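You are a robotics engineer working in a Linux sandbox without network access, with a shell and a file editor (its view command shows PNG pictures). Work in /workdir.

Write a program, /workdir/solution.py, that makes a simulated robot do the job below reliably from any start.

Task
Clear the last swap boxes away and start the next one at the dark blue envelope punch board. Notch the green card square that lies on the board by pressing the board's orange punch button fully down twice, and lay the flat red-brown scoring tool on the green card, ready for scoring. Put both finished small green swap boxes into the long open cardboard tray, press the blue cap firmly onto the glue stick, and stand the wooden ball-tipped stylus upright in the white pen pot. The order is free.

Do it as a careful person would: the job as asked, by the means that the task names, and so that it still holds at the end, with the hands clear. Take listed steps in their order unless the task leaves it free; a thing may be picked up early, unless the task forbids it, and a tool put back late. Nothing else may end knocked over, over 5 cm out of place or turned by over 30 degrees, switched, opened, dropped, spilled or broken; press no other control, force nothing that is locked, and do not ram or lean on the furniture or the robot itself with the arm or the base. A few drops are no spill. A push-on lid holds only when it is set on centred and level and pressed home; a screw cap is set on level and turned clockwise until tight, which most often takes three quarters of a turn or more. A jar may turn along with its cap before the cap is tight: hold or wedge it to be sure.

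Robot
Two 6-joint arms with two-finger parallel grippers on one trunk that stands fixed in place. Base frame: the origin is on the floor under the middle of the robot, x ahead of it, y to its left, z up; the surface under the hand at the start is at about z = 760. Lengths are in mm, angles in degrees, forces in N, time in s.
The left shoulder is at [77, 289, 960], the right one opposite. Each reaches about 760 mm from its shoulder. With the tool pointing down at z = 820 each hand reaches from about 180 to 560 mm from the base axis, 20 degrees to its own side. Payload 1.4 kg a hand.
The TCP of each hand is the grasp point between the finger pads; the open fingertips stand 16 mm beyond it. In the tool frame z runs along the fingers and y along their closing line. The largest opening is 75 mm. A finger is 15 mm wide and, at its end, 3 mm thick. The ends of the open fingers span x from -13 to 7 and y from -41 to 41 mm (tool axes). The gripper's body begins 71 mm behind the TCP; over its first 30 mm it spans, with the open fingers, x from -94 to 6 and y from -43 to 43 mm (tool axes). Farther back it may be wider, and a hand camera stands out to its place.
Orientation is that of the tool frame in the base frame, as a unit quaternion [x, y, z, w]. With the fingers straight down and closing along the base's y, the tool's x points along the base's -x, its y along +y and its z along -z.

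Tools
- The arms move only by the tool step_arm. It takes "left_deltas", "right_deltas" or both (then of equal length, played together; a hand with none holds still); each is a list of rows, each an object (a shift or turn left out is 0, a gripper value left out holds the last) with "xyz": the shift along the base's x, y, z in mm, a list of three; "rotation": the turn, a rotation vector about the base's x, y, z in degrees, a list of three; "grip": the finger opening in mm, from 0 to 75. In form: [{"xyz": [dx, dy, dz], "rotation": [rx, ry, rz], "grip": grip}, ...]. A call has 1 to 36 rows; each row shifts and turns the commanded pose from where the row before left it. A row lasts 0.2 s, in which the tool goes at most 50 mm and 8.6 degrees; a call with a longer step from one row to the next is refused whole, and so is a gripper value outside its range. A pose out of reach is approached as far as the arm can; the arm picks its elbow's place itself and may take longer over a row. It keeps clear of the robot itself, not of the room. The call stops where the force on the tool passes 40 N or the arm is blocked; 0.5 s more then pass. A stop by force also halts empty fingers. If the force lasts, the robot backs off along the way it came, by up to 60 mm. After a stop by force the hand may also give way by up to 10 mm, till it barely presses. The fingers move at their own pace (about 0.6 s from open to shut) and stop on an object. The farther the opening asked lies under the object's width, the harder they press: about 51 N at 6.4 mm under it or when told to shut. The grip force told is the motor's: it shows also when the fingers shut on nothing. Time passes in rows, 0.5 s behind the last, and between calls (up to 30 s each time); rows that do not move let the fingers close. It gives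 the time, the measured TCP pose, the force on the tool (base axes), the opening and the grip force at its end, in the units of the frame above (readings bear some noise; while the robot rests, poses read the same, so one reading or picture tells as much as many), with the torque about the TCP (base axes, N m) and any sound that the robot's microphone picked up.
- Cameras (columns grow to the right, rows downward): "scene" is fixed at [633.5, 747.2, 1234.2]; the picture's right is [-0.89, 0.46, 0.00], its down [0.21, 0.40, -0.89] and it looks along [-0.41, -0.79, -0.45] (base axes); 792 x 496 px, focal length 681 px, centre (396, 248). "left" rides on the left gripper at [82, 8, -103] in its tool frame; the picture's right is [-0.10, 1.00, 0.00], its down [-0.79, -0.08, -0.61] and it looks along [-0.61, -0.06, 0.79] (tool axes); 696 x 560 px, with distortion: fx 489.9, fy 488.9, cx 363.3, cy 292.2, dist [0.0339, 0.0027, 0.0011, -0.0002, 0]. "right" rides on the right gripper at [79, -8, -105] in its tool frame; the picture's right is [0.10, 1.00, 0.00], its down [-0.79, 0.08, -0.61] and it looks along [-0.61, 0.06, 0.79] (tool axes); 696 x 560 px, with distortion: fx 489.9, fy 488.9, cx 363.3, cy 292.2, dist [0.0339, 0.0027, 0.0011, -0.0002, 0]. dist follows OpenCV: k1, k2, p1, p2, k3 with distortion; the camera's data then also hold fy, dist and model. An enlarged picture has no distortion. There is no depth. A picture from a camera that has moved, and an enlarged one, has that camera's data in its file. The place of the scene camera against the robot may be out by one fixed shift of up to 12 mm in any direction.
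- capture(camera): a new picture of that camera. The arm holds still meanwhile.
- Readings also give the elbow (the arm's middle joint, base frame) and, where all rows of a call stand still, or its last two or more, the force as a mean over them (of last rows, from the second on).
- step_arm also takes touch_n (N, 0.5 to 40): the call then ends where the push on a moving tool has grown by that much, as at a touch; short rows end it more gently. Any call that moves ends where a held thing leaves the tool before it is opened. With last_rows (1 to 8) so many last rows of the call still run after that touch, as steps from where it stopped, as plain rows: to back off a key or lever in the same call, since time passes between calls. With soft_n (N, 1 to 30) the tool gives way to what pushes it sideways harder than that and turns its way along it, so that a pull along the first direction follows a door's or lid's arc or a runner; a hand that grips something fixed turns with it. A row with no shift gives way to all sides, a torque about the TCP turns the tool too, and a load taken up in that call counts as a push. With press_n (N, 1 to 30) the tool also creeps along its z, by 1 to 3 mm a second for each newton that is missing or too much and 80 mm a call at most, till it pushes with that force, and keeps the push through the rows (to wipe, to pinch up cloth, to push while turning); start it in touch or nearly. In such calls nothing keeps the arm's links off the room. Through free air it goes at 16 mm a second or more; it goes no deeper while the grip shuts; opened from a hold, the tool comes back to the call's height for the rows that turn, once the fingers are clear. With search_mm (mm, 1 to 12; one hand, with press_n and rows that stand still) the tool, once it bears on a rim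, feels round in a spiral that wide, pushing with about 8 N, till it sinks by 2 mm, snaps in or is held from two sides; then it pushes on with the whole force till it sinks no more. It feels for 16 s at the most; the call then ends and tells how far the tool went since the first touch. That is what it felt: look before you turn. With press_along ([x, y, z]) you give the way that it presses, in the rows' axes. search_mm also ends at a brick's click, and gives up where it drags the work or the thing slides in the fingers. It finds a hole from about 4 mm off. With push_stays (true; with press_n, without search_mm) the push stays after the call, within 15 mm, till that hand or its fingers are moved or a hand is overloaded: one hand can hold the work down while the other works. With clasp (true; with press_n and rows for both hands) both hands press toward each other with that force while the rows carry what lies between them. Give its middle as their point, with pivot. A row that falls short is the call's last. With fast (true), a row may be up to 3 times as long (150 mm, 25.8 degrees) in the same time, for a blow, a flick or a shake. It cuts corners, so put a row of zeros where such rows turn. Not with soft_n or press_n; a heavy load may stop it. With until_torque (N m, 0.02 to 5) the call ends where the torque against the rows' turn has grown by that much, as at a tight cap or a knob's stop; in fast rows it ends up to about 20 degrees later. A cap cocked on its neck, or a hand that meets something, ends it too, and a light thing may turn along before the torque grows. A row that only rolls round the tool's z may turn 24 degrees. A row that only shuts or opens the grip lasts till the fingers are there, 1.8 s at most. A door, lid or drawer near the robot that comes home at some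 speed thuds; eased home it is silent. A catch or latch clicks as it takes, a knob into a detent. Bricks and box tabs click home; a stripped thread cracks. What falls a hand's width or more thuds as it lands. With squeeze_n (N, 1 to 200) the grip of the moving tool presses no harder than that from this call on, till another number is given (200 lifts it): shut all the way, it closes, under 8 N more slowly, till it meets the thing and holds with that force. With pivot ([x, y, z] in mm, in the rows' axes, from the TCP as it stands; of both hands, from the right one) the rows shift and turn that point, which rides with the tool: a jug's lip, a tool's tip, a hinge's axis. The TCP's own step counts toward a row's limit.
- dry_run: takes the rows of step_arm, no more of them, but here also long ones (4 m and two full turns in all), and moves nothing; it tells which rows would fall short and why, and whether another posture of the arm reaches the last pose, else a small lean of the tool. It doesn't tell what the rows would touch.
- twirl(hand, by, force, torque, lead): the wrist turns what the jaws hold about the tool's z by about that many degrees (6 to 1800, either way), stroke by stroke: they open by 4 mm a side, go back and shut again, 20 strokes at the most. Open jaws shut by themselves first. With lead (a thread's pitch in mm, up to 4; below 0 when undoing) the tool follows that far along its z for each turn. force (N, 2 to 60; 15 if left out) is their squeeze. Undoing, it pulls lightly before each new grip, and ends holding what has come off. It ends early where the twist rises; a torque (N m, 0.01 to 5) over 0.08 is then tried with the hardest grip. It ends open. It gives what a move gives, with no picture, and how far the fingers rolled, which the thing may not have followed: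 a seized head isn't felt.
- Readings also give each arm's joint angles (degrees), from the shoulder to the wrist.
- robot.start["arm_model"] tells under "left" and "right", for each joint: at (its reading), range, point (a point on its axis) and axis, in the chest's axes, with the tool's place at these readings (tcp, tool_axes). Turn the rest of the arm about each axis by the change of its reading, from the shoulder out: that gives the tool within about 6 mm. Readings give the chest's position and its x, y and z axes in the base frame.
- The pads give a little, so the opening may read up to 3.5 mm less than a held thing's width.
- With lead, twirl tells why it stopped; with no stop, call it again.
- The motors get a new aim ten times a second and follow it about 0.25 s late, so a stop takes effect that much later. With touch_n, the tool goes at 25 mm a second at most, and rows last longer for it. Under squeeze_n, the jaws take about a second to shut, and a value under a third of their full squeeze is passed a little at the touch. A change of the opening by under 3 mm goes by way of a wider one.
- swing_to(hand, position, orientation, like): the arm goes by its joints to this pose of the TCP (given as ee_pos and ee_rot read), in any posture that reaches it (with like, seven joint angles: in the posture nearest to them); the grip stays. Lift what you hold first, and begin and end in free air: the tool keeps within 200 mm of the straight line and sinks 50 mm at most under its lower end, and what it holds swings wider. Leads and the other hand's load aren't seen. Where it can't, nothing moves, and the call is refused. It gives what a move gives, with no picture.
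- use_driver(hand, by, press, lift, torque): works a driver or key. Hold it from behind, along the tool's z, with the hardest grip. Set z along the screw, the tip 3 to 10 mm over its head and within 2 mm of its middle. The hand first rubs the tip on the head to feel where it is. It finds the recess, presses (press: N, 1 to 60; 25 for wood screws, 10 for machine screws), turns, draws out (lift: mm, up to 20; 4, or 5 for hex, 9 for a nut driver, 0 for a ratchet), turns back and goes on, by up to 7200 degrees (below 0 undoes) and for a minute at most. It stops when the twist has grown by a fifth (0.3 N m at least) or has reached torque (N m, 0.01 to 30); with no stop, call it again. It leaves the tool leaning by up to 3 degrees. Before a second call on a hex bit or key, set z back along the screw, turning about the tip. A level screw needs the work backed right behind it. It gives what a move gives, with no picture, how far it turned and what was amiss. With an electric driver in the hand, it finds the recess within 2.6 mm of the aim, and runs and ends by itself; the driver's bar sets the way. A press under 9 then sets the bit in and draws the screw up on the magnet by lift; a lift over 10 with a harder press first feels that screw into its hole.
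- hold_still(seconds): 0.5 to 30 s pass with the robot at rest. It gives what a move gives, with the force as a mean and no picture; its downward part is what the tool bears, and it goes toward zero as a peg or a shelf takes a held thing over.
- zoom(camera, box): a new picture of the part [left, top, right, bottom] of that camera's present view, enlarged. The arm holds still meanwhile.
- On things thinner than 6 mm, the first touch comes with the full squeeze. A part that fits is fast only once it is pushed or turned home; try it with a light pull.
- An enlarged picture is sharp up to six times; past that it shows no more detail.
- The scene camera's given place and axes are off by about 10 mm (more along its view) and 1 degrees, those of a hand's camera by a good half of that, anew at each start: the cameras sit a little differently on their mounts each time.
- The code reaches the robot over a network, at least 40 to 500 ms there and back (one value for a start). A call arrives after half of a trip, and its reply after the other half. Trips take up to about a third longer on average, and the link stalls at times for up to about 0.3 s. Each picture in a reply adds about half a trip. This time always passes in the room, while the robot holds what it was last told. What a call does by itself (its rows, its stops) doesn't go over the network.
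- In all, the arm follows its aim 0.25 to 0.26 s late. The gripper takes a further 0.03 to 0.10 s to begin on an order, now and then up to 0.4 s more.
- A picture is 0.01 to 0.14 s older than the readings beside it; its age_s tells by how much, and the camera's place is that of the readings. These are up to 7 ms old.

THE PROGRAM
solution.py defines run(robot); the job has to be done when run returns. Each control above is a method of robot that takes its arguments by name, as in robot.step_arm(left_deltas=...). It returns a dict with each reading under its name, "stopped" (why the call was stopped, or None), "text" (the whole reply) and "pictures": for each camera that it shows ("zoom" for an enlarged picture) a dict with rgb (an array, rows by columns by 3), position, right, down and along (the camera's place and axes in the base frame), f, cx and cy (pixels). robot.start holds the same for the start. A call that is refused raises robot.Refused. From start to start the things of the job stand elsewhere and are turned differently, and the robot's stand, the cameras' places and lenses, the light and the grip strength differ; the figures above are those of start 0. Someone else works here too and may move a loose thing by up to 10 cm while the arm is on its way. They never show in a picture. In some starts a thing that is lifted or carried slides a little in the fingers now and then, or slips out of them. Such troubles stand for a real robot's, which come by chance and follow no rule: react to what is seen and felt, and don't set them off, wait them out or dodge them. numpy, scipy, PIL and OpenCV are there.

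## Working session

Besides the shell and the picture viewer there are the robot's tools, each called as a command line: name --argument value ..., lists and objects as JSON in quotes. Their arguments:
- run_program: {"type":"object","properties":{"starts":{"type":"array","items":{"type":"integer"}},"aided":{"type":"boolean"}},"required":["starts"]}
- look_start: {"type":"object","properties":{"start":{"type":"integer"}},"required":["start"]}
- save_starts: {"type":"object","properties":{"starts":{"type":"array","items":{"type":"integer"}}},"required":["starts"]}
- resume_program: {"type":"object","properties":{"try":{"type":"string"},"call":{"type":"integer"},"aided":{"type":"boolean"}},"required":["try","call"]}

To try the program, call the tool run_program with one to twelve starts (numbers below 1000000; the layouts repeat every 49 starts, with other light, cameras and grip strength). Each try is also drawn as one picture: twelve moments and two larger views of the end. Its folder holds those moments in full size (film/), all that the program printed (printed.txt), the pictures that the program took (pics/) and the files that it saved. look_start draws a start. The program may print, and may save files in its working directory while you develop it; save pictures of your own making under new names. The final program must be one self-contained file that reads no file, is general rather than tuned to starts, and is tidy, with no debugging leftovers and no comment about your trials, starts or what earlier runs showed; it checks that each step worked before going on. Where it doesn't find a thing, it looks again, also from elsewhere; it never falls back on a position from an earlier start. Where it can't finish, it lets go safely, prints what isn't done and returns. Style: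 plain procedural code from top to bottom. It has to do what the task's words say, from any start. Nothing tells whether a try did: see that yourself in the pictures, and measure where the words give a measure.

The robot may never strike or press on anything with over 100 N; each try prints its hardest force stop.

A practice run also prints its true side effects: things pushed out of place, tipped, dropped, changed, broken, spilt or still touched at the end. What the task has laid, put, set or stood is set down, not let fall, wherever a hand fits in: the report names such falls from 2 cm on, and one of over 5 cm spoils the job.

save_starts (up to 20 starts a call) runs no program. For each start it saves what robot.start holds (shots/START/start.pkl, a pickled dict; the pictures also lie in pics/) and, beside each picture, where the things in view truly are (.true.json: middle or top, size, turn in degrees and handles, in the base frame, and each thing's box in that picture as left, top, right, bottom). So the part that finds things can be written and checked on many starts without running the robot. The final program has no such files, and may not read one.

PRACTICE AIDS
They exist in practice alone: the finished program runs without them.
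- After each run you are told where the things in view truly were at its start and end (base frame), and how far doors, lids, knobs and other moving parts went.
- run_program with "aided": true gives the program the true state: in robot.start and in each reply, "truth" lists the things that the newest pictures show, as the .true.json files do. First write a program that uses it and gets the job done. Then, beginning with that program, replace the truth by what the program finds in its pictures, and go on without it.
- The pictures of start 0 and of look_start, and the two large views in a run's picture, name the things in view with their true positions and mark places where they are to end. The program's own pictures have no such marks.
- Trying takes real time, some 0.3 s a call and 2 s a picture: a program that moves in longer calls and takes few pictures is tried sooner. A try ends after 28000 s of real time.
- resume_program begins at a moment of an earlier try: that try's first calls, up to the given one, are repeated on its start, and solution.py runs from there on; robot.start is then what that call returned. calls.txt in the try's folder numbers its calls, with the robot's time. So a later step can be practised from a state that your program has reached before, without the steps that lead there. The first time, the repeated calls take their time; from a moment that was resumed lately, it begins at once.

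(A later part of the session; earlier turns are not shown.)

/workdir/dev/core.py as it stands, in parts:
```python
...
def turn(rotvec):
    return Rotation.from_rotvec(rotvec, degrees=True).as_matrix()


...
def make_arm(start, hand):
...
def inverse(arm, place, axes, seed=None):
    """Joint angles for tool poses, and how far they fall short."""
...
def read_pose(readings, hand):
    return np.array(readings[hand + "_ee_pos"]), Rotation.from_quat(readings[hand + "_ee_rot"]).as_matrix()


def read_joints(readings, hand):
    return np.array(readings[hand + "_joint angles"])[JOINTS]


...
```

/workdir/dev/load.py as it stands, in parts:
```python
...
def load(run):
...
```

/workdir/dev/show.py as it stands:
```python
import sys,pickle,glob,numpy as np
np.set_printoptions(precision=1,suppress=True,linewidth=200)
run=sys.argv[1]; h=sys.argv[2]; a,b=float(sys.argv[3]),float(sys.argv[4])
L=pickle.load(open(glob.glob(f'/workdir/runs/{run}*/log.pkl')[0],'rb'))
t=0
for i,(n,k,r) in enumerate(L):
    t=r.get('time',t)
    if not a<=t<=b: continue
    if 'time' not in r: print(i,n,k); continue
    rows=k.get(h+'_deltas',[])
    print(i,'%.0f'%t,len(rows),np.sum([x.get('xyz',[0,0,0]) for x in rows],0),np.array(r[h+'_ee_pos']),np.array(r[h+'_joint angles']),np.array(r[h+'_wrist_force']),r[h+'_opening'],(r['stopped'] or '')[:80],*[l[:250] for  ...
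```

```bash
cd /workdir; cat dev/steps.py
```

```text
from core import *
from sight import *


# ---------------------------------------------------------------- ways to take things and to set them down

ROUND = np.arange(0, 360, 10.0)
AHEAD = np.array([1.0, 0.0, 0.0])
CAP_SEAT = 60.0
SPARE = 16.0


def tips_at(along, yaw, tilt, roll, aside, width, gap, depth, liking=0.0):
    """Grips with the fingertips a gap above a thing's foot, and the pads, at that depth beyond the TCP, over its axis."""
    axes = attitude(yaw, tilt, roll)
    pads = apply(axes, np.array([-2.0, 0.0, depth])) * [1, 1, 0]
    place = np.outer(along, AHEAD) - pads + np.outer(gap + np.abs(axes[:, 2]) @ [7.5, 10.0, 16.0], UP)
    return make_ways(place, yaw, tilt, roll, aside, width + SPARE + 2 * np.abs(aside), liking)


def width_in(grips):
    """How wide the thing is between the fingers."""
    return grips[..., OPENING] - SPARE - 2 * np.abs(grips[..., ASIDE])


def box_grips():
    yaw, tilt = combinations(ROUND[::9], np.arange(0, 46, 3.0))
    return tips_at(0 * yaw, yaw, tilt, 0, 0, np.where(yaw % 180, 54, 36), 4, 9)


def cap_grips():
    return tips_at(*combinations(0, ROUND, np.arange(0, 49, 3.0)), 0, 0, 25.5, 9, 7)


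def stylus_grips():
    along, *rest = combinations([-40, 0, 27], [0, 180], np.arange(-24, 43, 6.0), [-14, -7, 0, 7, 14], [-14, -7, 0, 7, 14])
    return tips_at(along, *rest, 7, 0, 11, -3.0 * (along > 0))


def tool_grips():
    along, *rest = combinations([-28, -5, 15], [0, 180], np.arange(-15, 36, 5.0), [-5, 0, 5], [-20, -10, 0, 10, 20])
    return tips_at(along, *rest, 18, 0, 13, -0.15 * np.abs(along + 5))


def laid(grips, spots, yaws):
    """For each grip, the ways to set the thing down as it lay, at any of the spots and turned by any of the yaws."""
    spot, yaw = combinations(np.arange(len(spots)), yaws)
    grips = grips[:, None]
    places = np.array(spots)[spot] + apply(turn(np.outer(yaw, UP)), grips[..., :3])
    return make_ways(places, (grips[..., YAW] + yaw) % 360, grips[..., TILT], grips[..., ROLL], 0, width_in(grips) + SPARE, 0)


def box_drops(job, name, grips):
    """Into either half of the tray, or into the half that the other box has left free."""
    tray, other = job.things["tray"], job.things.get("second box" if name == "first box" else "first box")
    sides = [-np.sign((other.place - tray.place) @ heading(tray.yaw))] if other and in_tray(job, other) else [-1, 1]
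    return laid(grips, [(45 * side, 0, 4) for side in sides], ROUND)


def cap_drops(job, name, grips):
    return laid(grips, [CAP_SEAT * UP], ROUND)


def stylus_drops(job, name, grips):
    """With the free end near the middle of the pot's floor, and the held end leaning a little away from the hand."""
    end = np.where(grips[:, :1] > 15, -1, 1)
    foot = apply(np.swapaxes(attitude(*grips[:, YAW:ASIDE].T), 1, 2), 54 * end * AHEAD + 4.5 * UP - grips[:, :3]) * [1, 0, 1]
    yaw, lean, gap = combinations(ROUND[::2], [10.0, 20.0], [2.0, 9.0, 15.0])
    forwards = end * np.cos(np.radians(grips[:, YAW, None]))
    tilt = grips[:, TILT, None] - (90 - lean) * forwards
    spot = np.outer(4 + gap, UP) + (0.5 * lean * forwards)[..., None] * heading(yaw)
    return make_ways(spot - apply(attitude(yaw, tilt), foot.round()[:, None]), yaw, tilt, 0, 0, 7 + SPARE, -0.3 * (lean + gap))


def toward_ruler(job):
    card = job.things["card"]
    return bearing(job.things["button"].place - card.place) - card.yaw


def tool_drops(job, name, grips):
    """Onto the card, more or less along the ruler that bears the button."""
    return laid(grips, [-4 * heading(toward_ruler(job))], toward_ruler(job) + np.r_[60:121:10, 240:301:10])


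def board_drops(job, name, grips):
    """Onto the board beside the card, where either hand can take the thing anew."""
    ruler = toward_ruler(job)
    return laid(grips, [90 * heading(ruler + side) - 12 * heading(ruler) for side in (-90, 90)], ruler + np.r_[-40:41:20, 140:221:20])


HANDLING = {
    "box": SimpleNamespace(grips=box_grips(), touch=0, squeeze=20, goal="tray", drops=box_drops, hover=HOVER,
                           load=[(0, 10, 33)]),
    "cap": SimpleNamespace(grips=cap_grips(), touch=0, squeeze=40, goal="stick", drops=cap_drops, hover=45,
                           load=[(0, 14, 19)]),
    "stylus": SimpleNamespace(grips=stylus_grips(), touch=5, squeeze=30, goal="pot", drops=stylus_drops, hover=115,
                              load=[(-50, 4, 6), (0, 4, 6), (50, 4, 6)]),
    "tool": SimpleNamespace(grips=tool_grips(), touch=5, squeeze=30, goal="card", drops=tool_drops, hover=HOVER,
                            load=[(-48, 3, 10), (0, 3, 10), (48, 3, 10)]),
}


def in_tray(job, thing):
    tray = job.things["tray"]
    return (np.abs((thing.place - tray.place) @ turn(tray.yaw * UP))[:2] < [90, 60]).all()


def best_grip(job, name):
    """The arm and grip that suit both where a thing lies and its goal, or else a halt on the board."""
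    how = HANDLING[kind_of(name)]
    takes = [(arm, rate(job, arm, name, how.grips, HOVER)) for arm in job.arms.values()]
    for goal, drops, hover in ((how.goal, how.drops, how.hover), ("card", board_drops, HOVER)):
        best, plan = -np.inf, None
        for arm, scores in takes:
            good = np.argsort(-scores)[:min(400, np.isfinite(scores).sum())]
            if len(good):
                scores = scores[good] + rate(job, arm, goal, drops(job, name, how.grips[good]), hover).max(1)
                if scores.max() > best:
                    best, grip = scores.max(), how.grips[good[scores.argmax()]]
                    plan = SimpleNamespace(name=name, arm=arm, grip=grip, goal=goal, drops=drops, hover=hover)
        if plan:
            return plan
    raise Trouble("no hand has room for the " + name)


def best_way(job, arm, name, ways, hover):
    scores = rate(job, arm, name, ways, hover)
    if scores.max() == -np.inf:
        raise Trouble("the hand has no room at the " + name)
    return ways[scores.argmax()]


# ---------------------------------------------------------------- taking and setting down

def holds(job, plan):
    return -6 < job.now[plan.arm.hand + "_opening"] - width_in(plan.grip) < 4


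def pick(job, name):
    """Take a thing and lift it; gives the plan for it."""
    how = HANDLING[kind_of(name)]
    for _ in range(4):
        locate(job, name), locate(job, how.goal), locate(job, "card"), locate(job, "button")
        plan = best_grip(job, name)
        arm = take_turn(job, plan.arm)
        place, axes = stance(job.things[name], plan.grip)
        swing(job, arm, perch(place, axes, HOVER), axes, grip=plan.grip[OPENING], rest=1)
        if still_there(job, arm, name):
            break
    else:
        raise Trouble(f"the {name} does not stay in its place")
    place, axes = stance(job.things[name], plan.grip)
    line(job, arm, place + 28 * UP, axes, rest=1)
    left = sink(job, arm, place - how.touch * UP)
    note(job, arm, "at", name, left)
    if left > how.touch + 5:
        raise Trouble(f"the fingers met something on their way down to the {name}")
    if how.touch and plan.grip[ROLL]:
        set_grip(job, arm, width_in(plan.grip) + 6)
        push(job, arm, -3 * UP)
    set_grip(job, arm, 0, squeeze_n=how.squeeze)
    note(job, arm, "shut", name, plan.grip)
    if not holds(job, plan):
        raise Trouble("the fingers missed the " + name)
    plan.origin, plan.pose, job.held = job.things.pop(name), hand_pose(job, arm), plan
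    place, axes = plan.pose
    plan.foot = (plan.origin.place - place) @ axes * [1, 0, 1]
    plan.grip = np.r_[-attitude(*plan.grip[YAW:ASIDE]) @ plan.foot, plan.grip[YAW:]]
    arm.load = np.array([(*(placed(x * AHEAD + z * UP, plan.origin) - place) @ axes * [1, 0, 1], radius) for x, z, radius in how.load])
    line(job, arm, place + HOVER * UP, axes)
    return plan


def bring(job, plan):
    """Carry the held thing over its goal, looking whether that is still there; gives the hand's pose to set it down."""
    for _ in range(4):
        arm = take_turn(job, plan.arm)
        if plan.goal == "pot":
            look_at(job, arm, locate(job, "pot").place + 50 * UP, 300)
            if not still_there(job, arm, "pot"):
                continue
        way = best_way(job, arm, plan.goal, plan.drops(job, plan.name, plan.grip[None])[0], plan.hover)
        place, axes = stance(job.things[plan.goal], way)
        if plan.goal == "pot":
            swing(job, arm, place + plan.hover * UP, axes, rest=1)
            snap(job, arm)
            break
        swing(job, arm, perch(place, axes, plan.hover), axes, rest=1)
        if still_there(job, arm, plan.goal):
            break
    else:
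        raise Trouble(f"the {plan.goal} does not stay in its place")
    if not holds(job, plan):
        raise Trouble(f"the {plan.name} has slipped out")
    place, axes = stance(job.things[plan.goal], way)
    line(job, arm, place + plan.hover * UP, axes)
    return place, axes


def release(job, plan):
    """Open the fingers and draw the hand back; gives where the thing has been left."""
    arm = plan.arm
    place, axes = hand_pose(job, arm)
    thing = SimpleNamespace(place=place + axes @ plan.foot, yaw=bearing(axes @ plan.pose[1].T @ heading(plan.origin.yaw)))
    set_grip(job, arm, width_in(plan.grip) + SPARE)
    job.held, arm.load = None, EMPTY
    line(job, arm, place + 45 * UP, axes, pace=12)
    line(job, arm, perch(place, axes, HOVER), axes, rest=1)
    return thing


def set_down(job, plan, place, axes):
    line(job, plan.arm, place + 14 * UP, axes, rest=1)
    left = sink(job, plan.arm, place + 0.5 * HANDLING[kind_of(plan.name)].touch * UP)
    note(job, plan.arm, "down", left)
    if left > 14:
        raise Trouble(f"the {plan.name} met something on its way down")
    thing = release(job, plan)
    if plan.goal == "pot":
        job.done.add(plan.name)
        look_at(job, plan.arm, job.things["pot"].place + 50 * UP, 300)
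    else:
        job.things[plan.name] = thing
        still_there(job, plan.arm, plan.name)


def move_thing(job, name):
    plan = pick(job, name)
    set_down(job, plan, *bring(job, plan))


# ---------------------------------------------------------------- the cap

CAP_RADIUS, NECK_RADIUS = 12.6, 10.3


def watch_from_the_side(job, holder, target):
    """Bring the other hand to where its camera sees a target across the holder's line of sight."""
    arm = other_arm(job, holder)
    places, axes, _, _, _, far = stations(job, arm, target, np.arange(230, 420, 30.0), 16.0)
    sights = (target - places - axes @ arm.eye) / far[:, None]
    across = np.abs(sights @ hand_pose(job, holder)[1][:, 1])
    best = np.argmax(across - 0.001 * far)
    swing(job, arm, places[best], axes[best], rest=1, grip=75)
    note(job, arm, "side", across[best], far[best], sights[best])


def upright_axis(views, middle, radius, heights):
    """Where an upright cylinder near that middle stands, from its outline at these heights in two pictures."""
    for reach in (6.0, 2.0):
        steps, normals, offsets = np.arange(-reach, reach, 0.05), [], []
        for view in views:
            across, edges = heading(bearing(middle - view.place) + 90), 1.0
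            for side in (-radius, radius):
                strip = sample(view.rgb, project(view, middle + (side + steps[:, None]) * across + heights[:, None, None] * UP))
                rise = np.gradient(cv2.GaussianBlur(np.log(strip + 10), (0, 0), 2), axis=1)
                edges *= 0.002 + cv2.GaussianBlur(np.linalg.norm(rise, axis=2), (0, 0), 2 * reach).mean(0)
            normals.append(across)
            offsets.append(steps[np.argmax(edges)])
        middle = middle + np.linalg.solve([*normals, UP], [*offsets, 0])
    return middle


def cap_offset(job, plan):
    """How far the stick's neck stands beside the held cap, from an enlarged picture of each hand."""
    place, axes = hand_pose(job, plan.arm)
    cap, stick = place + axes @ plan.foot, job.things["stick"]
    views = [enlarged(job, arm, (cap + stick.place + 72 * UP) / 2, 30.0) for arm in job.arms.values()]
    cap = upright_axis(views, cap, CAP_RADIUS, np.linspace(1.5, 6, 20))
    stick.place = upright_axis(views, stick.place, NECK_RADIUS, np.linspace(64, 74, 40))
    note(job, plan.arm, "cap in hand", (cap - place) @ axes, plan.foot, "cap", cap, "stick", stick.place)
    return (stick.place - cap) * [1, 1, 0]


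def heard(job, sound):
    return sound in job.now["text"].partition("heard:")[2]


def fit_cap(job, name):
    """Lower the cap over the stick's neck, aiming anew where it lands on the rim, and press it till it snaps home."""
    plan = pick(job, name)
    arm, (seat, axes) = plan.arm, bring(job, plan)
    if plan.goal != "stick":
        return set_down(job, plan, seat, axes)
    watch_from_the_side(job, arm, job.things["stick"].place + 80 * UP)
    for _ in range(12):
        line(job, arm, seat + 36 * UP, axes, pace=10, rest=1)
        offset = cap_offset(job, plan)
        seat[:2] = (hand_pose(job, arm)[0] + offset)[:2]
        if np.linalg.norm(offset) < 5:
            sink(job, arm, seat + 23 * UP)
            note(job, arm, "aim", hand_pose(job, arm)[0] - seat)
            push(job, arm, (seat[2] + 7 - hand_pose(job, arm)[0][2]) * UP, pace=3, rest=1)
            note(job, arm, "peck", hand_pose(job, arm)[0] - seat)
            if hand_pose(job, arm)[0][2] < seat[2] + 13.5:
                break
        line(job, arm, seat + 46 * UP, axes, pace=12)
    else:
        raise Trouble("the cap does not go over the stick's neck")
    sink(job, arm, seat + UP)
    for force in (4, 8, 12, 15, 18, 21, 24, 27, 30):
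        if heard(job, "snap"):
            break
        bear(job, arm, 0.5 * (seat - hand_pose(job, arm)[0]) * [1, 1, 0] - force * UP, rest=2)
        note(job, arm, "press", force, hand_pose(job, arm)[0] - seat)
    snapped = heard(job, "snap")
    bear(job, arm, -UP)
    note(job, arm, "eased", hand_pose(job, arm)[0] - seat)
    job.things[name] = release(job, plan)
    job.things["stick"].place[:2] = job.things[name].place[:2]
    still_there(job, arm, name)
    if snapped:
        job.done.add(name)


# ---------------------------------------------------------------- the button

def press_button(job, name):
    """Press the button once, harder each time till it clicks home, and let it come up again."""
    ways = tips_at(*combinations(0, ROUND, 21), 0, 0, -SPARE, 24, 16)
    for _ in range(4):
        arm = take_turn(job, min(job.arms.values(), key=lambda arm: np.linalg.norm(locate(job, name).place - arm.points[0])))
        way = best_way(job, arm, name, ways, HOVER)
        place, axes = stance(job.things[name], way)
        swing(job, arm, perch(place, axes, HOVER), axes, grip=0, rest=1, squeeze_n=200)
        if still_there(job, arm, name):
            break
    else:
        raise Trouble("the button does not stay in its place")
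    place, axes = stance(job.things[name], way)
    along = attitude(bearing(place - arm.points[0]), 18.0)[:, 2]
    line(job, arm, place + 14 * UP, axes, rest=1)
    sink(job, arm, place - 8 * UP)
    note(job, arm, "on button")
    for force in (28, 41, 28, 45, 28, 49):
        try:
            bear(job, arm, force * along, rows=4 if force < 30 else 2, rest=4)
        except Trouble:
            pass
        pressed = heard(job, "click")
        note(job, arm, "press", force)
        if pressed:
            break
    job.presses += pressed
    bear(job, arm, 0 * along)
    line(job, arm, place + 30 * UP, axes)
    if not pressed:
        raise Trouble("the button did not click")


# ---------------------------------------------------------------- the job

CHORES = {"button": (press_button, "the card is not notched twice"),
          "first box": (move_thing, "a swap box is not in the tray"),
          "second box": (move_thing, "a swap box is not in the tray"),
          "cap": (fit_cap, "the cap is not on the glue stick"),
          "stylus": (move_thing, "the stylus is not in the pen pot"),
          "tool": (move_thing, "the scoring tool is not on the card")}


def is_done(job, name):
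    thing, kind = job.things.get(name), kind_of(name)
    if kind == "button":
        return job.presses >= 2
    if kind == "stylus":
        return name in job.done and not thing
    goal = job.things.get(HANDLING[kind].goal)
    if not thing or not goal:
        return False
    if kind == "box":
        return in_tray(job, thing)
    return np.linalg.norm((thing.place - goal.place)[:2]) < 25 and (kind == "tool" or name in job.done)


def recover(job):
    """After a step has failed: put a held thing back where it was, and lift the hand clear."""
    arm, plan = job.busy, job.held
    if plan and not holds(job, plan):
        job.held, arm.load = None, EMPTY
    elif plan:
        arm = take_turn(job, plan.arm)
        line(job, arm, hand_pose(job, arm)[0] + 50 * UP)
        swing(job, arm, plan.pose[0] + HOVER * UP, plan.pose[1])
        plan.goal = None
        return set_down(job, plan, *plan.pose)
    place = hand_pose(job, arm)[0]
    if place[2] < TABLE + 110:
        line(job, arm, place + 50 * UP, grip=min(75, job.now[arm.hand + "_opening"] + 10))


def work(job, name):
    for _ in range(5):
        if is_done(job, name):
            return
        try:
            CHORES[name][0](job, name)
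        except Trouble as trouble:
            print(f"{name}: {trouble}")
            note(job, job.busy, "TROUBLE", name, trouble)
            recover(job)
```

```bash
cd /workdir; tail -30 runs/029_start31/out.txt | cut -c1-260; python3 dev/show.py 029_start31 right 290 312 | cut -c1-330
```

```text
    follow(job, arm, path, **options)
    ~~~~~~^^^^^^^^^^^^^^^^^^^^^^^^^^^
  File "/workdir/dev/core.py", line 310, in follow
    drive(job, arm, path + lags[1:], **options)
    ~~~~~^^^^^^^^^^^^^^^^^^^^^^^^^^^^^^^^^^^^^^
  File "/workdir/dev/core.py", line 301, in drive
    raise Trouble(stopped or "the arm fell short of its aim")
core.Trouble: stopped in row 1 (right hand): the force on the tool passed its limit at 40 N (the readings are from after the stop); the commanded pose is now the measured one

During handling of the above exception, another exception occurred:

Traceback (most recent call last):
  File "solution.py", line 8, in run
    work(job,name); print('==',name,is_done(job,name),file=job.out); keep(job,kind_of(name))
    ~~~~^^^^^^^^^^
  File "/workdir/dev/steps.py", line 400, in work
    recover(job)
    ~~~~~~~^^^^^
  File "/workdir/dev/steps.py", line 388, in recover
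    line(job, arm, place + 50 * UP, grip=min(75, job.now[arm.hand + "_opening"] + 10))
    ~~~~^^^^^^^^^^^^^^^^^^^^^^^^^^^^^^^^^^^^^^^^^^^^^^^^^^^^^^^^^^^^^^^^^^^^^^^^^^^^^^
  File "/workdir/dev/core.py", line 387, in line
    follow(job, arm, path, **options)
    ~~~~~~^^^^^^^^^^^^^^^^^^^^^^^^^^^
  File "/workdir/dev/core.py", line 310, in follow
    drive(job, arm, path + lags[1:], **options)
    ~~~~~^^^^^^^^^^^^^^^^^^^^^^^^^^^^^^^^^^^^^^
  File "/workdir/dev/core.py", line 301, in drive
    raise Trouble(stopped or "the arm fell short of its aim")
core.Trouble: stopped in row 4 (right hand): the force on the tool passed its limit at 40 N (the readings are from after the stop); the commanded pose is now the measured one
140 290 7 [ -0.    0.  -16.8] [500.4  32.3 871.6] [37.2 53.9  0.  51.9 48.1 89.1 -6.1] [5.  3.  0.4] 24.3 
141 291 2 [-0.2  0.4 -4. ] [499.8  32.  866.4] [37.3 54.   0.  52.9 47.2 89.1 -6.1] [5.9 3.1 0.1] 24.3 
142 293 2 [ 0.2  0.7 -2.2] [500.4  32.7 865.8] [37.3 54.   0.  53.1 46.8 89.1 -6.1] [6.2 5.1 1. ] 24.3 
143 294 2 [-0.2  0.3 -1.5] [500.3  32.9 865.4] [37.3 54.   0.  53.2 46.6 89.1 -6.1] [7.5 5.2 1.6] 24.3 
144 297 6 [ -8.6 -11.1 -25.6] [500.1  31.3 862.9] [37.2 55.5  0.  50.5 49.1 88.9 -6.6] [-2.8 -2.4  2.5] 24.3 
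145 299 6 [ -9.6  -5.9 -20.2] [501.2  33.  860. ] [37.2 57.5  0.  47.2 51.3 88.5 -7. ] [-5.  -3.6  5.4] 24.3  heard: snap
146 300 4 [19.1 12.4 30.3] [503.5  33.1 862.9] [37.1 59.2  0.  43.3 54.  88.7 -7.5] [2.1 2.  2.1] 24.3 
147 302 2 [0 0 0] [503.3  32.9 862.6] [37.1 59.2  0.  43.3 54.1 88.7 -7.5] [-1.7 -1.5  1.3] 41.4 
148 304 6 [ 2.3  1.2 48.9] [502.8  32.1 894.3] [37.1 66.6  0.  21.3 70.4 88.7 -7.8] [-21.1 -16.1  -8.7] 41.4 
149 306 5 [-10.9 -12.3  22. ] [486.2  20.3 847.1] [37.1 68.7  0.  27.  69.9 88.4 -7.7] [11.1  8.  -0.7] 41.4 stopped in row 1 (right hand): the force on the tool passed its limit at 40 N (t
150 307 5 [-9.9 -8.1 43.3] [493.6  26.5 862.6] [37.1 67.5  0.  26.2 68.9 88.5 -7.7] [8.7 6.9 0.1] 51.5 stopped in row 4 (right hand): the force on the tool passed its limit at 40 N (t
```

```bash
cd /workdir; grep -n -A45 "at cap" runs/029_start27/out.txt | head -70 | cut -c1-220
```

```text
21:232 r at cap -0.398866061652825 [ 595.8 -123.4  789.8] F [-5.2 -2.1  0.7] o 41.4 
22-234 r shut cap [-5.9 -1.  26.2 10.  39.   0.   0.  41.5  0. ] [ 597.6 -121.8  790.2] F [-3.1 -1.4  1. ] o 24.2 
23-246 l side 0.8466258638388544 320.0 [ 0.5 -0.7 -0.5] [507.   83.  961.5] F [-5.4  2.7 -2.1] o 74.8 
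24-247 r cap in hand [11.4 -0.2 24.3] [12.1  0.  23.7] cap [599.9 -41.4 846.1] stick [601.9 -37.1 764. ] [594.2 -43.1 872.2] F [0.4 0.4 0.7] o 24.2 
25-247 r aim [-2.  -4.4 22.2] [594.2 -43.1 872.2] F [0.4 0.4 0.7] o 24.2 
26-250 r peck [ 3.8 -0.9 20.3] [600.  -39.7 870.3] F [0.8 1.  2.8] o 24.2 
27-252 r cap in hand [11.7 -0.3 24.1] [12.1  0.  23.7] cap [599.3 -41.2 846.4] stick [602.1 -36.8 764. ] [593.9 -42.8 872.6] F [-0.3  0.2 -1.2] o 24.2 
28-256 r cap in hand [11.6 -0.6 24.1] [12.1  0.  23.7] cap [599.  -42.  845.7] stick [602.4 -37.1 764. ] [593.5 -43.2 871.8] F [6.5 4.1 0.4] o 24.2 
29-260 r cap in hand [11.6 -0.4 24.1] [12.1  0.  23.7] cap [600.8 -39.9 850.9] stick [602.4 -36.9 764. ] [595.  -41.5 877. ] F [ 0.4 -0.1  0.2] o 24.2 
30-263 r aim [ 1.   0.5 23.9] [597.5 -38.  873.9] F [5.  2.2 1.5] o 24.2 
31-265 r peck [ 7.   3.6 16.3] [603.5 -34.9 866.4] F [3.1 2.  3.6] o 24.2 
32-269 r cap in hand [11.4 -0.2 24.2] [12.1  0.  23.7] cap [596.2 -40.1 845. ] stick [602.6 -36.3 764. ] [590.8 -41.8 871.2] F [-4.4 -2.  -1.1] o 24.2 
33-272 r cap in hand [11.6 -0.2 24.1] [12.1  0.  23.7] cap [598.  -39.7 846.7] stick [602.6 -36.3 764. ] [592.6 -41.4 872.9] F [-4.5 -3.2 -0.6] o 24.2 
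34-276 r cap in hand [11.4 -0.4 24.3] [12.1  0.  23.7] cap [600.6 -38.9 848.7] stick [602.8 -36.4 764. ] [594.5 -40.5 874.8] F [0.4 0.5 1.1] o 24.2 
35-278 r aim [-0.6 -1.5 24.2] [596.2 -39.6 874.2] F [-5.  -2.3 -0.2] o 24.2 
36-280 r peck [ 2.1  0.4 14.8] [598.9 -37.7 864.8] F [-6.1 -3.3  1.8] o 24.2 
37-284 r cap in hand [11.5 -0.1 24.2] [12.1  0.  23.7] cap [597.6 -38.6 849.1] stick [602.6 -35.8 764. ] [592.2 -40.4 875.3] F [-6.3 -2.5 -0.5] o 24.2 
38-287 r cap in hand [11.5 -0.6 24.2] [12.1  0.  23.7] cap [601.3 -37.7 847.7] stick [602.7 -35.8 764. ] [595.2 -39.2 873.7] F [4.3 1.6 0.6] o 24.2 
39-287 r aim [-1.4 -1.9 23.7] [595.2 -39.2 873.7] F [4.3 1.6 0.6] o 24.2 
40-289 r peck [ 0.3 -2.  14.8] [596.9 -39.3 864.8] F [-5.9 -3.3  1.7] o 24.2 
41-293 r cap in hand [11.3 -0.1 24.3] [12.1  0.  23.7] cap [598.4 -38.9 846.1] stick [603.1 -36.2 764. ] [592.6 -40.7 872.3] F [-3.9 -2.7 -1.1] o 24.2 
42-296 r cap in hand [11.4 -0.3 24.2] [12.1  0.  23.7] cap [598.5 -40.3 847.3] stick [602.8 -36.4 764. ] [592.7 -41.8 873.4] F [-5.1 -1.7 -1.3] o 24.2 
43-300 r cap in hand [11.5 -0.1 24.2] [12.1  0.  23.7] cap [600.8 -37.9 850.4] stick [602.7 -36.  764. ] [595.  -39.9 876.5] F [-0.7 -0.5 -0.2] o 24.2 
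44-302 r aim [-1.  -1.2 21.3] [595.9 -39.2 871.4] F [1.9 0.6 1.3] o 24.2 
45-304 r peck [ 3.9  2.2 15.7] [600.8 -35.8 865.7] F [ 0.9 -0.1  2.2] o 24.2 
46-306 r TROUBLE cap the cap does not go over the stick's neck [591.7 -41.4 872.1] F [-0.6 -0.3 -2.8] o 24.2 
47-316 r down -0.19778051933133156 [ 596.4 -125.1  790. ] F [5.4 1.  1.7] o 24.2 
48:329 r at cap 0.7086931346881329 [ 595.6 -126.1  790.9] F [-6.7 -2.3 -0.2] o 41.1 
49-331 r shut cap [-5.9 -1.  26.2 10.  39.   0.   0.  41.5  0. ] [ 595.1 -124.9  790.8] F [-3.3 -1.6  1.2] o 24.2 
50-343 l side 0.8451604391121784 320.0 [ 0.5 -0.7 -0.5] [509.3  85.8 962.3] F [-3.9  2.3 -0.6] o 74.8 
51-345 r cap in hand [10.9 -0.6 25.5] [11.1  0.  25.3] cap [600.1 -40.5 846.2] stick [605.5 -34.9 764. ] [593.2 -42.3 873. ] F [-3.5 -2.2  1.2] o 24.2 
52-348 r cap in hand [10.7 -0.2 25.6] [11.1  0.  25.3] cap [601.7 -38.6 845.6] stick [603.  -36.4 764. ] [594.8 -40.7 872.4] F [-6.4 -3.6 -0.7] o 24.2 
53-348 r aim [-1.3 -2.2 21.7] [594.8 -40.7 872.4] F [-6.4 -3.6 -0.7] o 24.2 
54-351 r peck [ 3.4 -0.1 17.1] [599.5 -38.6 867.8] F [-1.3  0.   3.1] o 24.2 
55-354 r cap in hand [11.  -0.3 25.4] [11.1  0.  25.3] cap [599.2 -39.2 843.7] stick [601.3 -38.5 764. ] [592.5 -41.2 870.5] F [ 5.4  2.6 -0.4] o 24.2 
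56-354 r aim [-2.1 -0.7 19.8] [592.5 -41.2 870.5] F [ 5.4  2.6 -0.4] o 24.2 
57-356 r peck [ 1.3  1.7 16.3] [595.9 -38.7 867. ] F [-1.5 -2.   0.9] o 24.2 
58-360 r cap in hand [11.  -0.3 25.4] [11.1  0.  25.3] cap [598.1 -43.2 845.7] stick [599.8 -41.1 764. ] [591.5 -45.3 872.5] F [ 4.2  2.6 -0.2] o 24.2 
59-360 r aim [-1.6 -2.1 21.8] [591.5 -45.3 872.5] F [ 4.2  2.6 -0.2] o 24.2 
60-362 r peck [ 2.8 -0.4 17.3] [595.9 -43.6 868. ] F [4.  2.7 1.6] o 24.2 
61-365 r cap in hand [11.  -0.3 25.4] [11.1  0.  25.3] cap [597.4 -43.3 846.6] stick [603.3 -36.5 764. ] [590.5 -45.4 873.3] F [3.2 1.4 1. ] o 24.2 
62-369 r cap in hand [10.8 -0.2 25.6] [11.1  0.  25.3] cap [599.1 -40.4 846.9] stick [603.4 -36.3 764. ] [592.2 -42.5 873.7] F [-1.5 -1.9  0.2] o 24.2 
63-372 r cap in hand [10.7 -0.5 25.6] [11.1  0.  25.3] cap [599.6 -39.9 846.3] stick [605.9 -34.9 764. ] [592.4 -41.8 873.1] F [-2.3 -1.6  0.6] o 24.2 
64-376 r cap in hand [10.7 -0.4 25.7] [11.1  0.  25.3] cap [604.  -37.4 846.5] stick [603.8 -36.4 764. ] [596.7 -39.5 873.2] F [-0.5 -0.4 -0.6] o 24.2 
65-376 r aim [ 0.2 -1.  22.5] [596.7 -39.5 873.2] F [-0.5 -0.4 -0.6] o 24.2 
66-378 r peck [ 4.4  0.6 17.6] [600.9 -37.9 868.2] F [-2.  -1.3  2.4] o 24.2 
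67-381 r cap in hand [10.6 -0.4 25.7] [11.1  0.  25.3] cap [599.1 -39.8 847.6] stick [604.3 -36.6 764. ] [591.9 -41.9 874.4] F [-6.8 -3.  -0.1] o 24.2 
68-384 r cap in hand [10.7 -0.2 25.6] [11.1  0.  25.3] cap [600.8 -38.5 845.8] stick [606.3 -34.4 764. ] [593.6 -40.8 872.5] F [-10.2  -4.7  -1.1] o 24.2 
69-388 r cap in hand [10.4 -0.2 25.9] [11.1  0.  25.3] cap [602.7 -37.8 846. ] stick [607.1 -35.  764. ] [595.2 -40.2 872.7] F [-6.  -3.4  0.2] o 24.2 
70-391 r cap in hand [10.4 -0.6 25.9] [11.1  0.  25.3] cap [602.5 -37.7 845.6] stick [605.1 -37.3 764. ] [594.8 -39.7 872.3] F [-6.9 -2.8 -0.2] o 24.2 
71-391 r aim [-2.6 -0.4 21.7] [594.8 -39.7 872.3] F [-6.9 -2.8 -0.2] o 24.2 
72-394 r peck [-1.3 -0.1 10.9] [596.2 -39.5 861.6] F [-0.6  0.3  1.9] o 24.2 
73-399 r press 4 [2.  1.  0.2] [599.5 -38.3 850.8] F [3.1 2.2 7.5] o 24.2 
74-401 r press 8 [-0.3  0.  -3. ] [597.1 -39.3 847.7] F [-1.2 -0.2 12.2] o 24.2  heard: snap
75-402 r eased [ 3.   0.9 -0.5] [600.4 -38.5 850.1] F [-1.8 -0.7  5.4] o 24.2 
76-== cap True
77-STATE cap calls 281
78-428 r at stylus 6.193328157812061 [ 387.6 -318.5  778.5] F [-5.1 -1.  12.6] o 23.0 
79-430 r shut stylus [ 35.1  -0.   17.4 180.   36.    0.    0.   23.   -3. ] [ 395.1 -318.5  778.9] F [-2.3 -0.3  7.9] o 0.9 
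80-430 r TROUBLE stylus the fingers missed the stylus [ 395.1 -318.5  778.9] F [-2.3 -0.3  7.9] o 0.9 
81-   not seen stylus [ 420.5 -323.1  760. ] 15
82-   moved stylus [ 420.5 -323.1  760. ] [ 448.5 -323.1  760. ] 171.0 175.0
83-455 r at stylus 6.335544016912422 [ 414.3 -320.3  778.7] F [-4.9 -0.9 12.6] o 22.9 
84-456 r shut stylus [ 35.1  -0.   17.4 180.   36.    0.    0.   23.   -3. ] [ 415.2 -319.3  779.3] F [-7.2 -0.2 12.4] o 14.5 stopped in row 1 (right hand): the force on the tool passed its limit 
85-456 r TROUBLE stylus the fingers missed the stylus [ 415.2 -319.3  779.3] F [-7.2 -0.2 12.4] o 14.5 stopped in row 1 (right hand): the force on the tool passed its limit 
86-472 r at stylus 6.2214520205589 [ 415.  -320.3  778.6] F [-3.5  0.5  9.5] o 22.6 
87-474 r shut stylus [ 35.1  -0.   17.4 180.   36.    0.    0.   23.   -3. ] [ 416.7 -321.1  778.8] F [-2.4  0.2  6.7] o 0.0 
88-474 r TROUBLE stylus the fingers missed the stylus [ 416.7 -321.1  778.8] F [-2.4  0.2  6.7] o 0.0 
89-   not seen stylus [ 448.5 -323.1  760. ] 15
90-   moved stylus [ 448.5 -323.1  760. ] [ 505.5 -351.1  760. ] 175.0 -127.0
```

```bash
cd /workdir; cat > dev/t_lead.py <<'E'
import sys; sys.path.insert(0,'/workdir/dev')
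from core import *
import pickle,glob
np.set_printoptions(precision=2,suppress=True,linewidth=200)
run,h,a,b=sys.argv[1],sys.argv[2],float(sys.argv[3]),float(sys.argv[4])
L=pickle.load(open(glob.glob(f'/workdir/runs/{run}*/log.pkl')[0],'rb')); st=L[0][2]
arm=make_arm(st,h); p,R=read_pose(st,h)
for i,(n,k,r) in enumerate(L):
    rows=k.get(h+'_deltas') if n=='step_arm' else None
    if not rows: continue
    for x in rows:
        p=p+x.get('xyz',np.zeros(3)); R=turn(x.get('rotation',[0,0,0]))@R
    reset=r['stopped'] or 'commanded pose is now' in r['text']
    if reset: p,R=read_pose(r,h)
    q=inverse(arm,*read_pose(r,h),read_joints(r,h))[0]
    lead=inverse(arm,p,R,q)[0]-q
    if a<=r['time']<=b: print(i,'%.0f'%r['time'],len(rows),'lead',lead,'dp',(p-read_pose(r,h)[0]).round(1),'q',q.round(0),'F',r[h+'_wrist_force'],(r['stopped'] or '')[:200] if reset else '')
E
python3 dev/t_lead.py 029_start27 right 90 262 | cut -c1-330 | awk 'NR%1==0' | head -90
```

```text
46 92 12 lead [ 0.48 -0.28  0.56  0.05 -0.1   0.24] dp [-2.4  1.6 -1.5] q [ -3. -22. 120.  82.  87.  -3.] F [2.1, -0.9, 1.8] 
48 96 12 lead [ 0.15  0.27 -0.43 -0.2   0.2   0.03] dp [1.7 2.1 0.7] q [ 53. -12. 113.  78.  87.  -1.] F [-0.3, -2.6, -2.3] 
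50 99 8 lead [-0.2   0.53 -0.6   0.21  0.22  0.28] dp [ 2.3 -0.4 -0.4] q [33. 19. 81. 80. 87. -1.] F [-4.5, -2.6, -2.0] 
52 101 6 lead [-0.04  0.67 -0.82  0.1  -0.1   0.25] dp [ 2.4  1.2 -0.9] q [23. 30. 61. 78. 87. -0.] F [-6.4, -2.7, -3.3] 
54 104 11 lead [-0.3  -0.84  0.34  0.25 -0.02 -0.27] dp [-3.1 -0.9  3.3] q [-17.  19.  81.  80.  88.  -1.] F [4.1, -1.1, 1.0] 
56 109 16 lead [ 0.06  1.06 -0.39  0.17  0.35  0.05] dp [ 0.1 -0.6 -6.3] q [38. 34. 85. 39. 90.  9.] F [-1.3, -2.1, 1.9] 
58 111 6 lead [-0.2   0.88 -0.95  0.01  0.21 -0.19] dp [ 4.1  0.  -2.4] q [37. 43. 82. 33. 90.  8.] F [-5.4, -3.0, 1.5] 
59 112 3 lead [ 0.08  0.88 -0.52 -0.    0.42  0.19] dp [ 0.9  0.2 -4.6] q [37. 43. 82. 33. 90.  8.] F [-3.0, -2.5, 0.6] 
60 113 2 lead [ 0.09  0.9   0.11 -0.06  0.31  0.26] dp [-2.1 -1.5 -7.8] q [38. 43. 82. 32. 90.  8.] F [0.4, 0.9, 1.1] 
61 114 2 lead [ 0.11  0.54  0.25 -0.32  0.38  0.24] dp [-1.2 -0.9 -5.3] q [38. 43. 83. 31. 90.  8.] F [1.1, 0.0, 2.1] 
62 115 2 lead [ 0.12  0.89  0.02 -0.31  0.35  0.28] dp [-1.  -0.5 -7. ] q [38. 43. 84. 30. 90.  8.] F [0.0, 0.1, 1.3] 
63 116 2 lead [ 0.19  0.9   0.27 -0.43  0.43  0.33] dp [-2.1 -0.9 -8.2] q [38. 44. 84. 30. 90.  8.] F [-0.7, -0.4, 2.0] 
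64 117 2 lead [ 0.24  1.22  0.47 -0.81  0.51  0.37] dp [ -2.7  -1.  -11.5] q [38. 43. 84. 29. 90.  8.] F [1.8, 1.1, 5.1] 
65 120 8 lead [-0.19  7.46  3.06 -3.22  0.41 -0.25] dp [-22.6 -21.  -70.3] q [38. 44. 85. 29. 91.  8.] F [-6.9, -4.6, 24.7] 
66 121 6 lead [ 0.  0.  0. -0.  0.  0.] dp [0. 0. 0.] q [38. 43. 85. 28. 91.  8.] F [-2.5, -1.3, 6.0] stopped in row 4 (right hand): the force on the tool passed its limit at 40 N (the readings are from after the stop); the commanded pose is now the measured one
67 122 4 lead [-0.02 -0.02  0.05 -0.04 -0.01 -0.02] dp [ 0.  -0.2 -0.1] q [38. 43. 85. 28. 91.  8.] F [-1.3, -1.7, 5.2] 
68 124 4 lead [ 0.09 -2.   -2.28  2.18 -0.08  0.41] dp [ 5.6  5.9 25.8] q [37. 43. 82. 35. 90.  8.] F [-0.6, -0.2, -2.1] 
69 126 5 lead [ 0.49 -2.4  -1.23  1.88  0.49  0.71] dp [ 0.5  4.2 23. ] q [38. 37. 86. 38. 90.  8.] F [4.3, 2.7, -1.1] 
71 128 5 lead [-0.13 -0.38 -1.98  0.11  0.24  0.27] dp [10.5  6.  12.6] q [38. 44. 83. 33. 90.  8.] F [-7.3, -3.8, 2.1] 
72 129 3 lead [-0.2   0.13 -1.75 -1.95  0.37  0.13] dp [15.9  8.8  8.8] q [37. 45. 80. 36. 90.  8.] F [-8.1, -5.3, 4.7] 
73 130 3 lead [-0.32  0.39 -1.6  -3.55  0.21  0.08] dp [20.4 11.4  7. ] q [37. 47. 78. 38. 90.  8.] F [-8.3, -5.2, 5.7] 
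74 131 3 lead [-0.36  0.79 -1.69 -4.79  0.33 -0.  ] dp [24.6 13.6  4.8] q [37. 48. 76. 39. 90.  8.] F [-8.3, -5.7, 7.9] 
75 134 8 lead [ 0.05  6.5   3.23 -7.87  0.69  0.2 ] dp [ -6.   -6.3 -62.8] q [38. 49. 76. 39. 90.  8.] F [-7.7, -6.0, 29.8] 
76 135 4 lead [ 0.08  0.53  0.16 -0.55  0.04  0.06] dp [-0.5  0.4 -4.8] q [38. 49. 76. 40. 90.  8.] F [-1.9, -1.0, 8.8] 
77 137 4 lead [-0.14 -2.21 -1.08  1.03 -0.25  0.21] dp [ 5.5  3.8 22.4] q [37. 43. 81. 35. 90.  8.] F [6.2, 5.1, -1.5] 
78 143 24 lead [ 0.34 -2.22 -1.96  2.95 -0.44  0.68] dp [ 0.6  5.8 18.3] q [-62.   6. 101.  74.  88.  -1.] F [2.5, -2.9, 1.7] 
128 227 23 lead [ 0.55 -0.75 -1.35  0.62  0.39  0.32] dp [ 5.1  6.3 13.5] q [20. 38. 93. 10. 94.  9.] F [-3.4, -2.4, 1.6] 
130 228 5 lead [ 0.09 -0.83 -1.21  1.23 -0.23  0.21] dp [ 3.7  3.1 12.6] q [19. 49. 82. 11. 94.  8.] F [1.0, 1.5, 0.7] 
131 230 3 lead [ 0.33 -0.84 -1.33  0.98 -0.07  0.49] dp [ 4.6  5.7 13.9] q [19. 50. 81. 11. 94.  8.] F [-6.2, -2.3, 0.5] 
132 231 3 lead [ 0.47 -0.95 -1.1   0.9   0.12  0.56] dp [ 3.7  6.3 13.8] q [19. 51. 80. 11. 94.  8.] F [-5.3, -1.7, 2.0] 
133 232 2 lead [ 0.49 -0.98 -0.96  0.44  0.22  0.53] dp [ 4.8  6.6 14.3] q [19. 52. 80. 11. 94.  8.] F [-5.2, -2.1, 0.7] 
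134 234 2 lead [ 0.42 -1.25 -0.45  0.47  0.23  0.47] dp [ 2.9  5.1 13.8] q [19. 52. 79. 11. 94.  8.] F [-2.5, -0.8, 1.1] 
135 236 5 lead [ 0.1  -2.11 -1.96  1.83  0.09 -0.02] dp [ 6.8  3.1 28.5] q [19. 48. 77. 19. 94.  8.] F [-0.8, -0.7, -2.0] 
136 238 8 lead [ 0.38  0.06 -1.48  1.34 -0.24 -0.06] dp [-0.2  4.8  6.1] q [27. 41. 77. 22. 92.  6.] F [0.8, -0.1, 3.0] 
138 240 4 lead [-0.2   0.11 -2.68  1.64 -0.33  0.43] dp [ 4.8  1.5 12.8] q [26. 51. 60. 30. 92.  6.] F [-9.5, -3.6, -1.5] 
140 247 4 lead [ 0.1  -0.32 -1.96  1.18  0.04  0.44] dp [ 3.4  3.1 13.4] q [26. 51. 61. 29. 92.  6.] F [0.4, 0.4, 0.7] 
143 250 7 lead [ 0.05  0.01 -0.32  1.02  0.01  0.43] dp [-2.5 -0.3 -0.2] q [26. 51. 62. 26. 92.  6.] F [0.8, 1.0, 2.8] 
144 251 4 lead [ 0.34 -1.59 -2.51  1.57  0.05  0.31] dp [ 4.1  6.1 28.9] q [26. 51. 60. 30. 92.  6.] F [-2.9, -1.0, -2.0] 
145 252 4 lead [ 0.34 -1.29 -1.77  0.92 -0.16  0.34] dp [ 3.3  6.3 22.6] q [26. 51. 61. 29. 92.  6.] F [-0.3, 0.2, -1.2] 
148 254 4 lead [ 0.38 -1.28 -3.38  1.99  0.08  0.42] dp [ 5.5  7.2 30.6] q [26. 51. 60. 30. 92.  6.] F [-1.1, -0.9, -2.0] 
149 256 5 lead [ 0.35 -1.01 -2.47  1.57  0.25  0.38] dp [ 3.9  5.5 22.8] q [26. 51. 61. 29. 92.  6.] F [6.5, 4.1, 0.4] 
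152 258 4 lead [ 0.28 -1.08 -2.61  1.37  0.08  0.28] dp [ 4.8  5.6 24.9] q [26. 51. 60. 31. 92.  6.] F [-6.8, -3.4, -3.1] 
153 260 4 lead [ 0.27 -0.4  -2.14  0.89 -0.07  0.46] dp [ 4.1  5.8 16. ] q [26. 51. 61. 29. 92.  6.] F [0.4, -0.1, 0.2] 
156 261 2 lead [ 0.41  0.12 -2.22  1.09  0.05  0.47] dp [ 2.6  6.4 10.9] q [26. 51. 61. 28. 92.  6.] F [-0.9, -1.6, 0.7] 
```

```bash
cd /workdir; python3 dev/show.py 029_start27 right 418 476 | cut -c1-200; ls runs/029_start27/pics | tail -12
```

```text
283 422 16 [-215.1 -263.6  -84.3] [ 343.5 -313.5  816.1] [ -2.2  -2.    0.  153.2  -6.4  92.5   6.5] [0.4 0.6 3.4] 23.4 
284 capture {'camera': 'right'}
285 424 5 [ 40.4  -4.1 -28.2] [ 378.8 -319.4  785.5] [ -3.2  12.7   0.  147.4 -15.   92.    6. ] [-2.7  0.8  1.2] 23.4 
286 425 3 [ 3.   3.1 -4. ] [ 381.3 -317.7  781.9] [ -2.9  14.    0.  147.  -15.9  92.1   6.1] [-2.5 -0.6  1. ] 23.4 
287 426 3 [ 1.3  2.9 -4. ] [ 384.2 -314.8  778.7] [ -2.4  15.2   0.  146.9 -17.3  92.1   6.4] [-2.1  0.1  1. ] 23.4 
288 427 2 [-0.8  0.9 -4. ] [ 384.8 -314.5  777.4] [ -2.3  15.5   0.  146.9 -17.7  92.1   6.5] [-3.3  0.4  6. ] 23.4 
289 428 2 [-1.2  0.7 -4. ] [ 384.8 -314.4  777. ] [ -2.3  15.6   0.  147.  -17.9  92.3   6.5] [-5.1 -1.  12.6] 23.0 
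290 430 2 [0 0 0] [ 392.3 -314.2  777.5] [ -2.3  16.4   0.  147.4 -21.4  92.    6.5] [-1.6 -0.9  5.1] 0.9 
291 432 5 [ 7.5 -7.6 45. ] [ 390.  -317.7  810.7] [ -3.    8.3   0.  144.9  -9.8  91.7   5.7] [-0.4  0.6 -3.5] 10.6 
292 439 5 [-50.2   7.4   3.4] [ 345.8 -312.2  818.7] [ -2.1  -2.3   0.  153.   -6.3  92.3   6.1] [ 3.3 -1.8 -2. ] 22.7 
293 capture {'camera': 'right'}
294 442 9 [ 18.1 -16.1 149.5] [ 359.6 -329.4  970.5] [-6.4 17.2  0.  87.2 76.9 88.  -2.4] [-4.2  1.7 -1.7] 74.8 
295 capture {'camera': 'right'}
296 448 9 [  12.1   10.9 -147.7] [ 372.5 -317.   820.3] [ -4.    3.1   0.  147.1  -6.   88.8   1.6] [ 0.  -0.4  0.3] 24.6 
297 capture {'camera': 'right'}
298 450 5 [ 38.1  -3.3 -34.3] [ 406.6 -320.1  785.8] [ -4.   17.    0.  141.3 -13.8  88.9   1.4] [-3.7  0.9  2.2] 22.9 
299 452 3 [ 3.1  2.6 -4. ] [ 410.  -319.3  782.1] [ -3.8  18.4   0.  140.6 -14.5  89.    1.5] [-2.5 -0.4  1.1] 22.9 
300 453 2 [ 0.7  2.1 -4. ] [ 411.6 -316.7  778.3] [ -3.3  19.4   0.  140.6 -15.6  89.2   1.8] [-2.5 -0.4  1.2] 22.9 
301 454 2 [-0.5  0.3 -4. ] [ 411.8 -316.5  777.8] [ -3.3  19.6   0.  140.6 -15.8  89.3   1.9] [-4.1 -0.7  6.2] 22.9 
302 455 2 [-0.7  0.2 -4. ] [ 411.6 -316.5  777.3] [ -3.2  19.6   0.  140.7 -16.   89.3   1.9] [-4.9 -0.9 12.6] 22.9 
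303 456 2 [0 0 0] [ 412.5 -315.8  778. ] [ -3.3  19.5   0.  140.7 -16.   89.1   2.2] [ 0.3 -0.1  0.7] 14.5 stopped in row 1 (right hand): the force on the tool passed its limit at 40 N (t
304 458 5 [-0.6 -5.2 45.8] [ 408.1 -319.4  817.1] [ -4.   11.1   0.  138.1  -3.9  88.7   1.2] [-0.4  0.9 -2.6] 25.0 
305 464 4 [-42.9   3.3   3.1] [ 370.1 -316.4  825.1] [ -3.9   1.7   0.  146.7  -3.8  88.7   1.4] [ 2.8 -0.2 -2.3] 22.6 
306 capture {'camera': 'right'}
307 465 5 [ 40.9  -3.4 -32.9] [ 405.5 -321.3  793.5] [ -4.3  15.2   0.  140.9 -11.4  88.6   1.1] [-1.7  1.4  1.3] 22.6 
308 467 3 [ 3.9  2.4 -4. ] [ 409.9 -319.7  790.1] [ -4.1  16.7   0.  140.  -11.9  88.6   1.4] [-2.2 -0.7  1.9] 22.6 
309 468 2 [ 0.8  2.1 -4. ] [ 411.4 -317.4  785.7] [ -3.7  17.8   0.  140.  -13.1  88.7   1.8] [-2.7  0.3  1.3] 22.6 
310 469 2 [-0.3  0.8 -4. ] [ 413.  -316.2  782.6] [ -3.5  18.7   0.  140.  -14.2  88.7   2. ] [-2.1 -1.2  1.7] 22.6 
311 470 2 [-1.4 -0.  -4. ] [ 414.7 -316.   781.6] [ -3.5  19.1   0.  140.2 -15.4  88.7   2. ] [ 0.3 -1.1  1.9] 22.6 
312 471 3 [-2.8 -2.6 -4. ] [ 412.3 -317.7  777.8] [ -3.7  19.6   0.  140.9 -16.5  88.7   2. ] [0.3 0.3 3.1] 22.6 
313 472 2 [-1.1  0.2 -4. ] [ 412.3 -317.7  777.3] [ -3.7  19.6   0.  141.2 -17.2  88.7   2. ] [-3.5  0.5  9.5] 22.6 
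314 474 2 [0 0 0] [ 414.  -318.6  777.5] [ -3.7  19.8   0.  141.4 -18.2  89.    1.9] [-3.   0.5  6.9] 0.0 
315 476 5 [ 4.5 -4.5 53.3] [ 409.3 -322.4  817. ] [ -4.5  11.    0.  138.9  -5.7  88.4   0.8] [-0.2  1.6 -5.4] 10.2 
415_right.json
415_right.png
419_left.json
419_left.png
421_left.json
421_left.png
423_left.json
423_left.png
425_left.json
425_left.png
427_left.json
427_left.png
```

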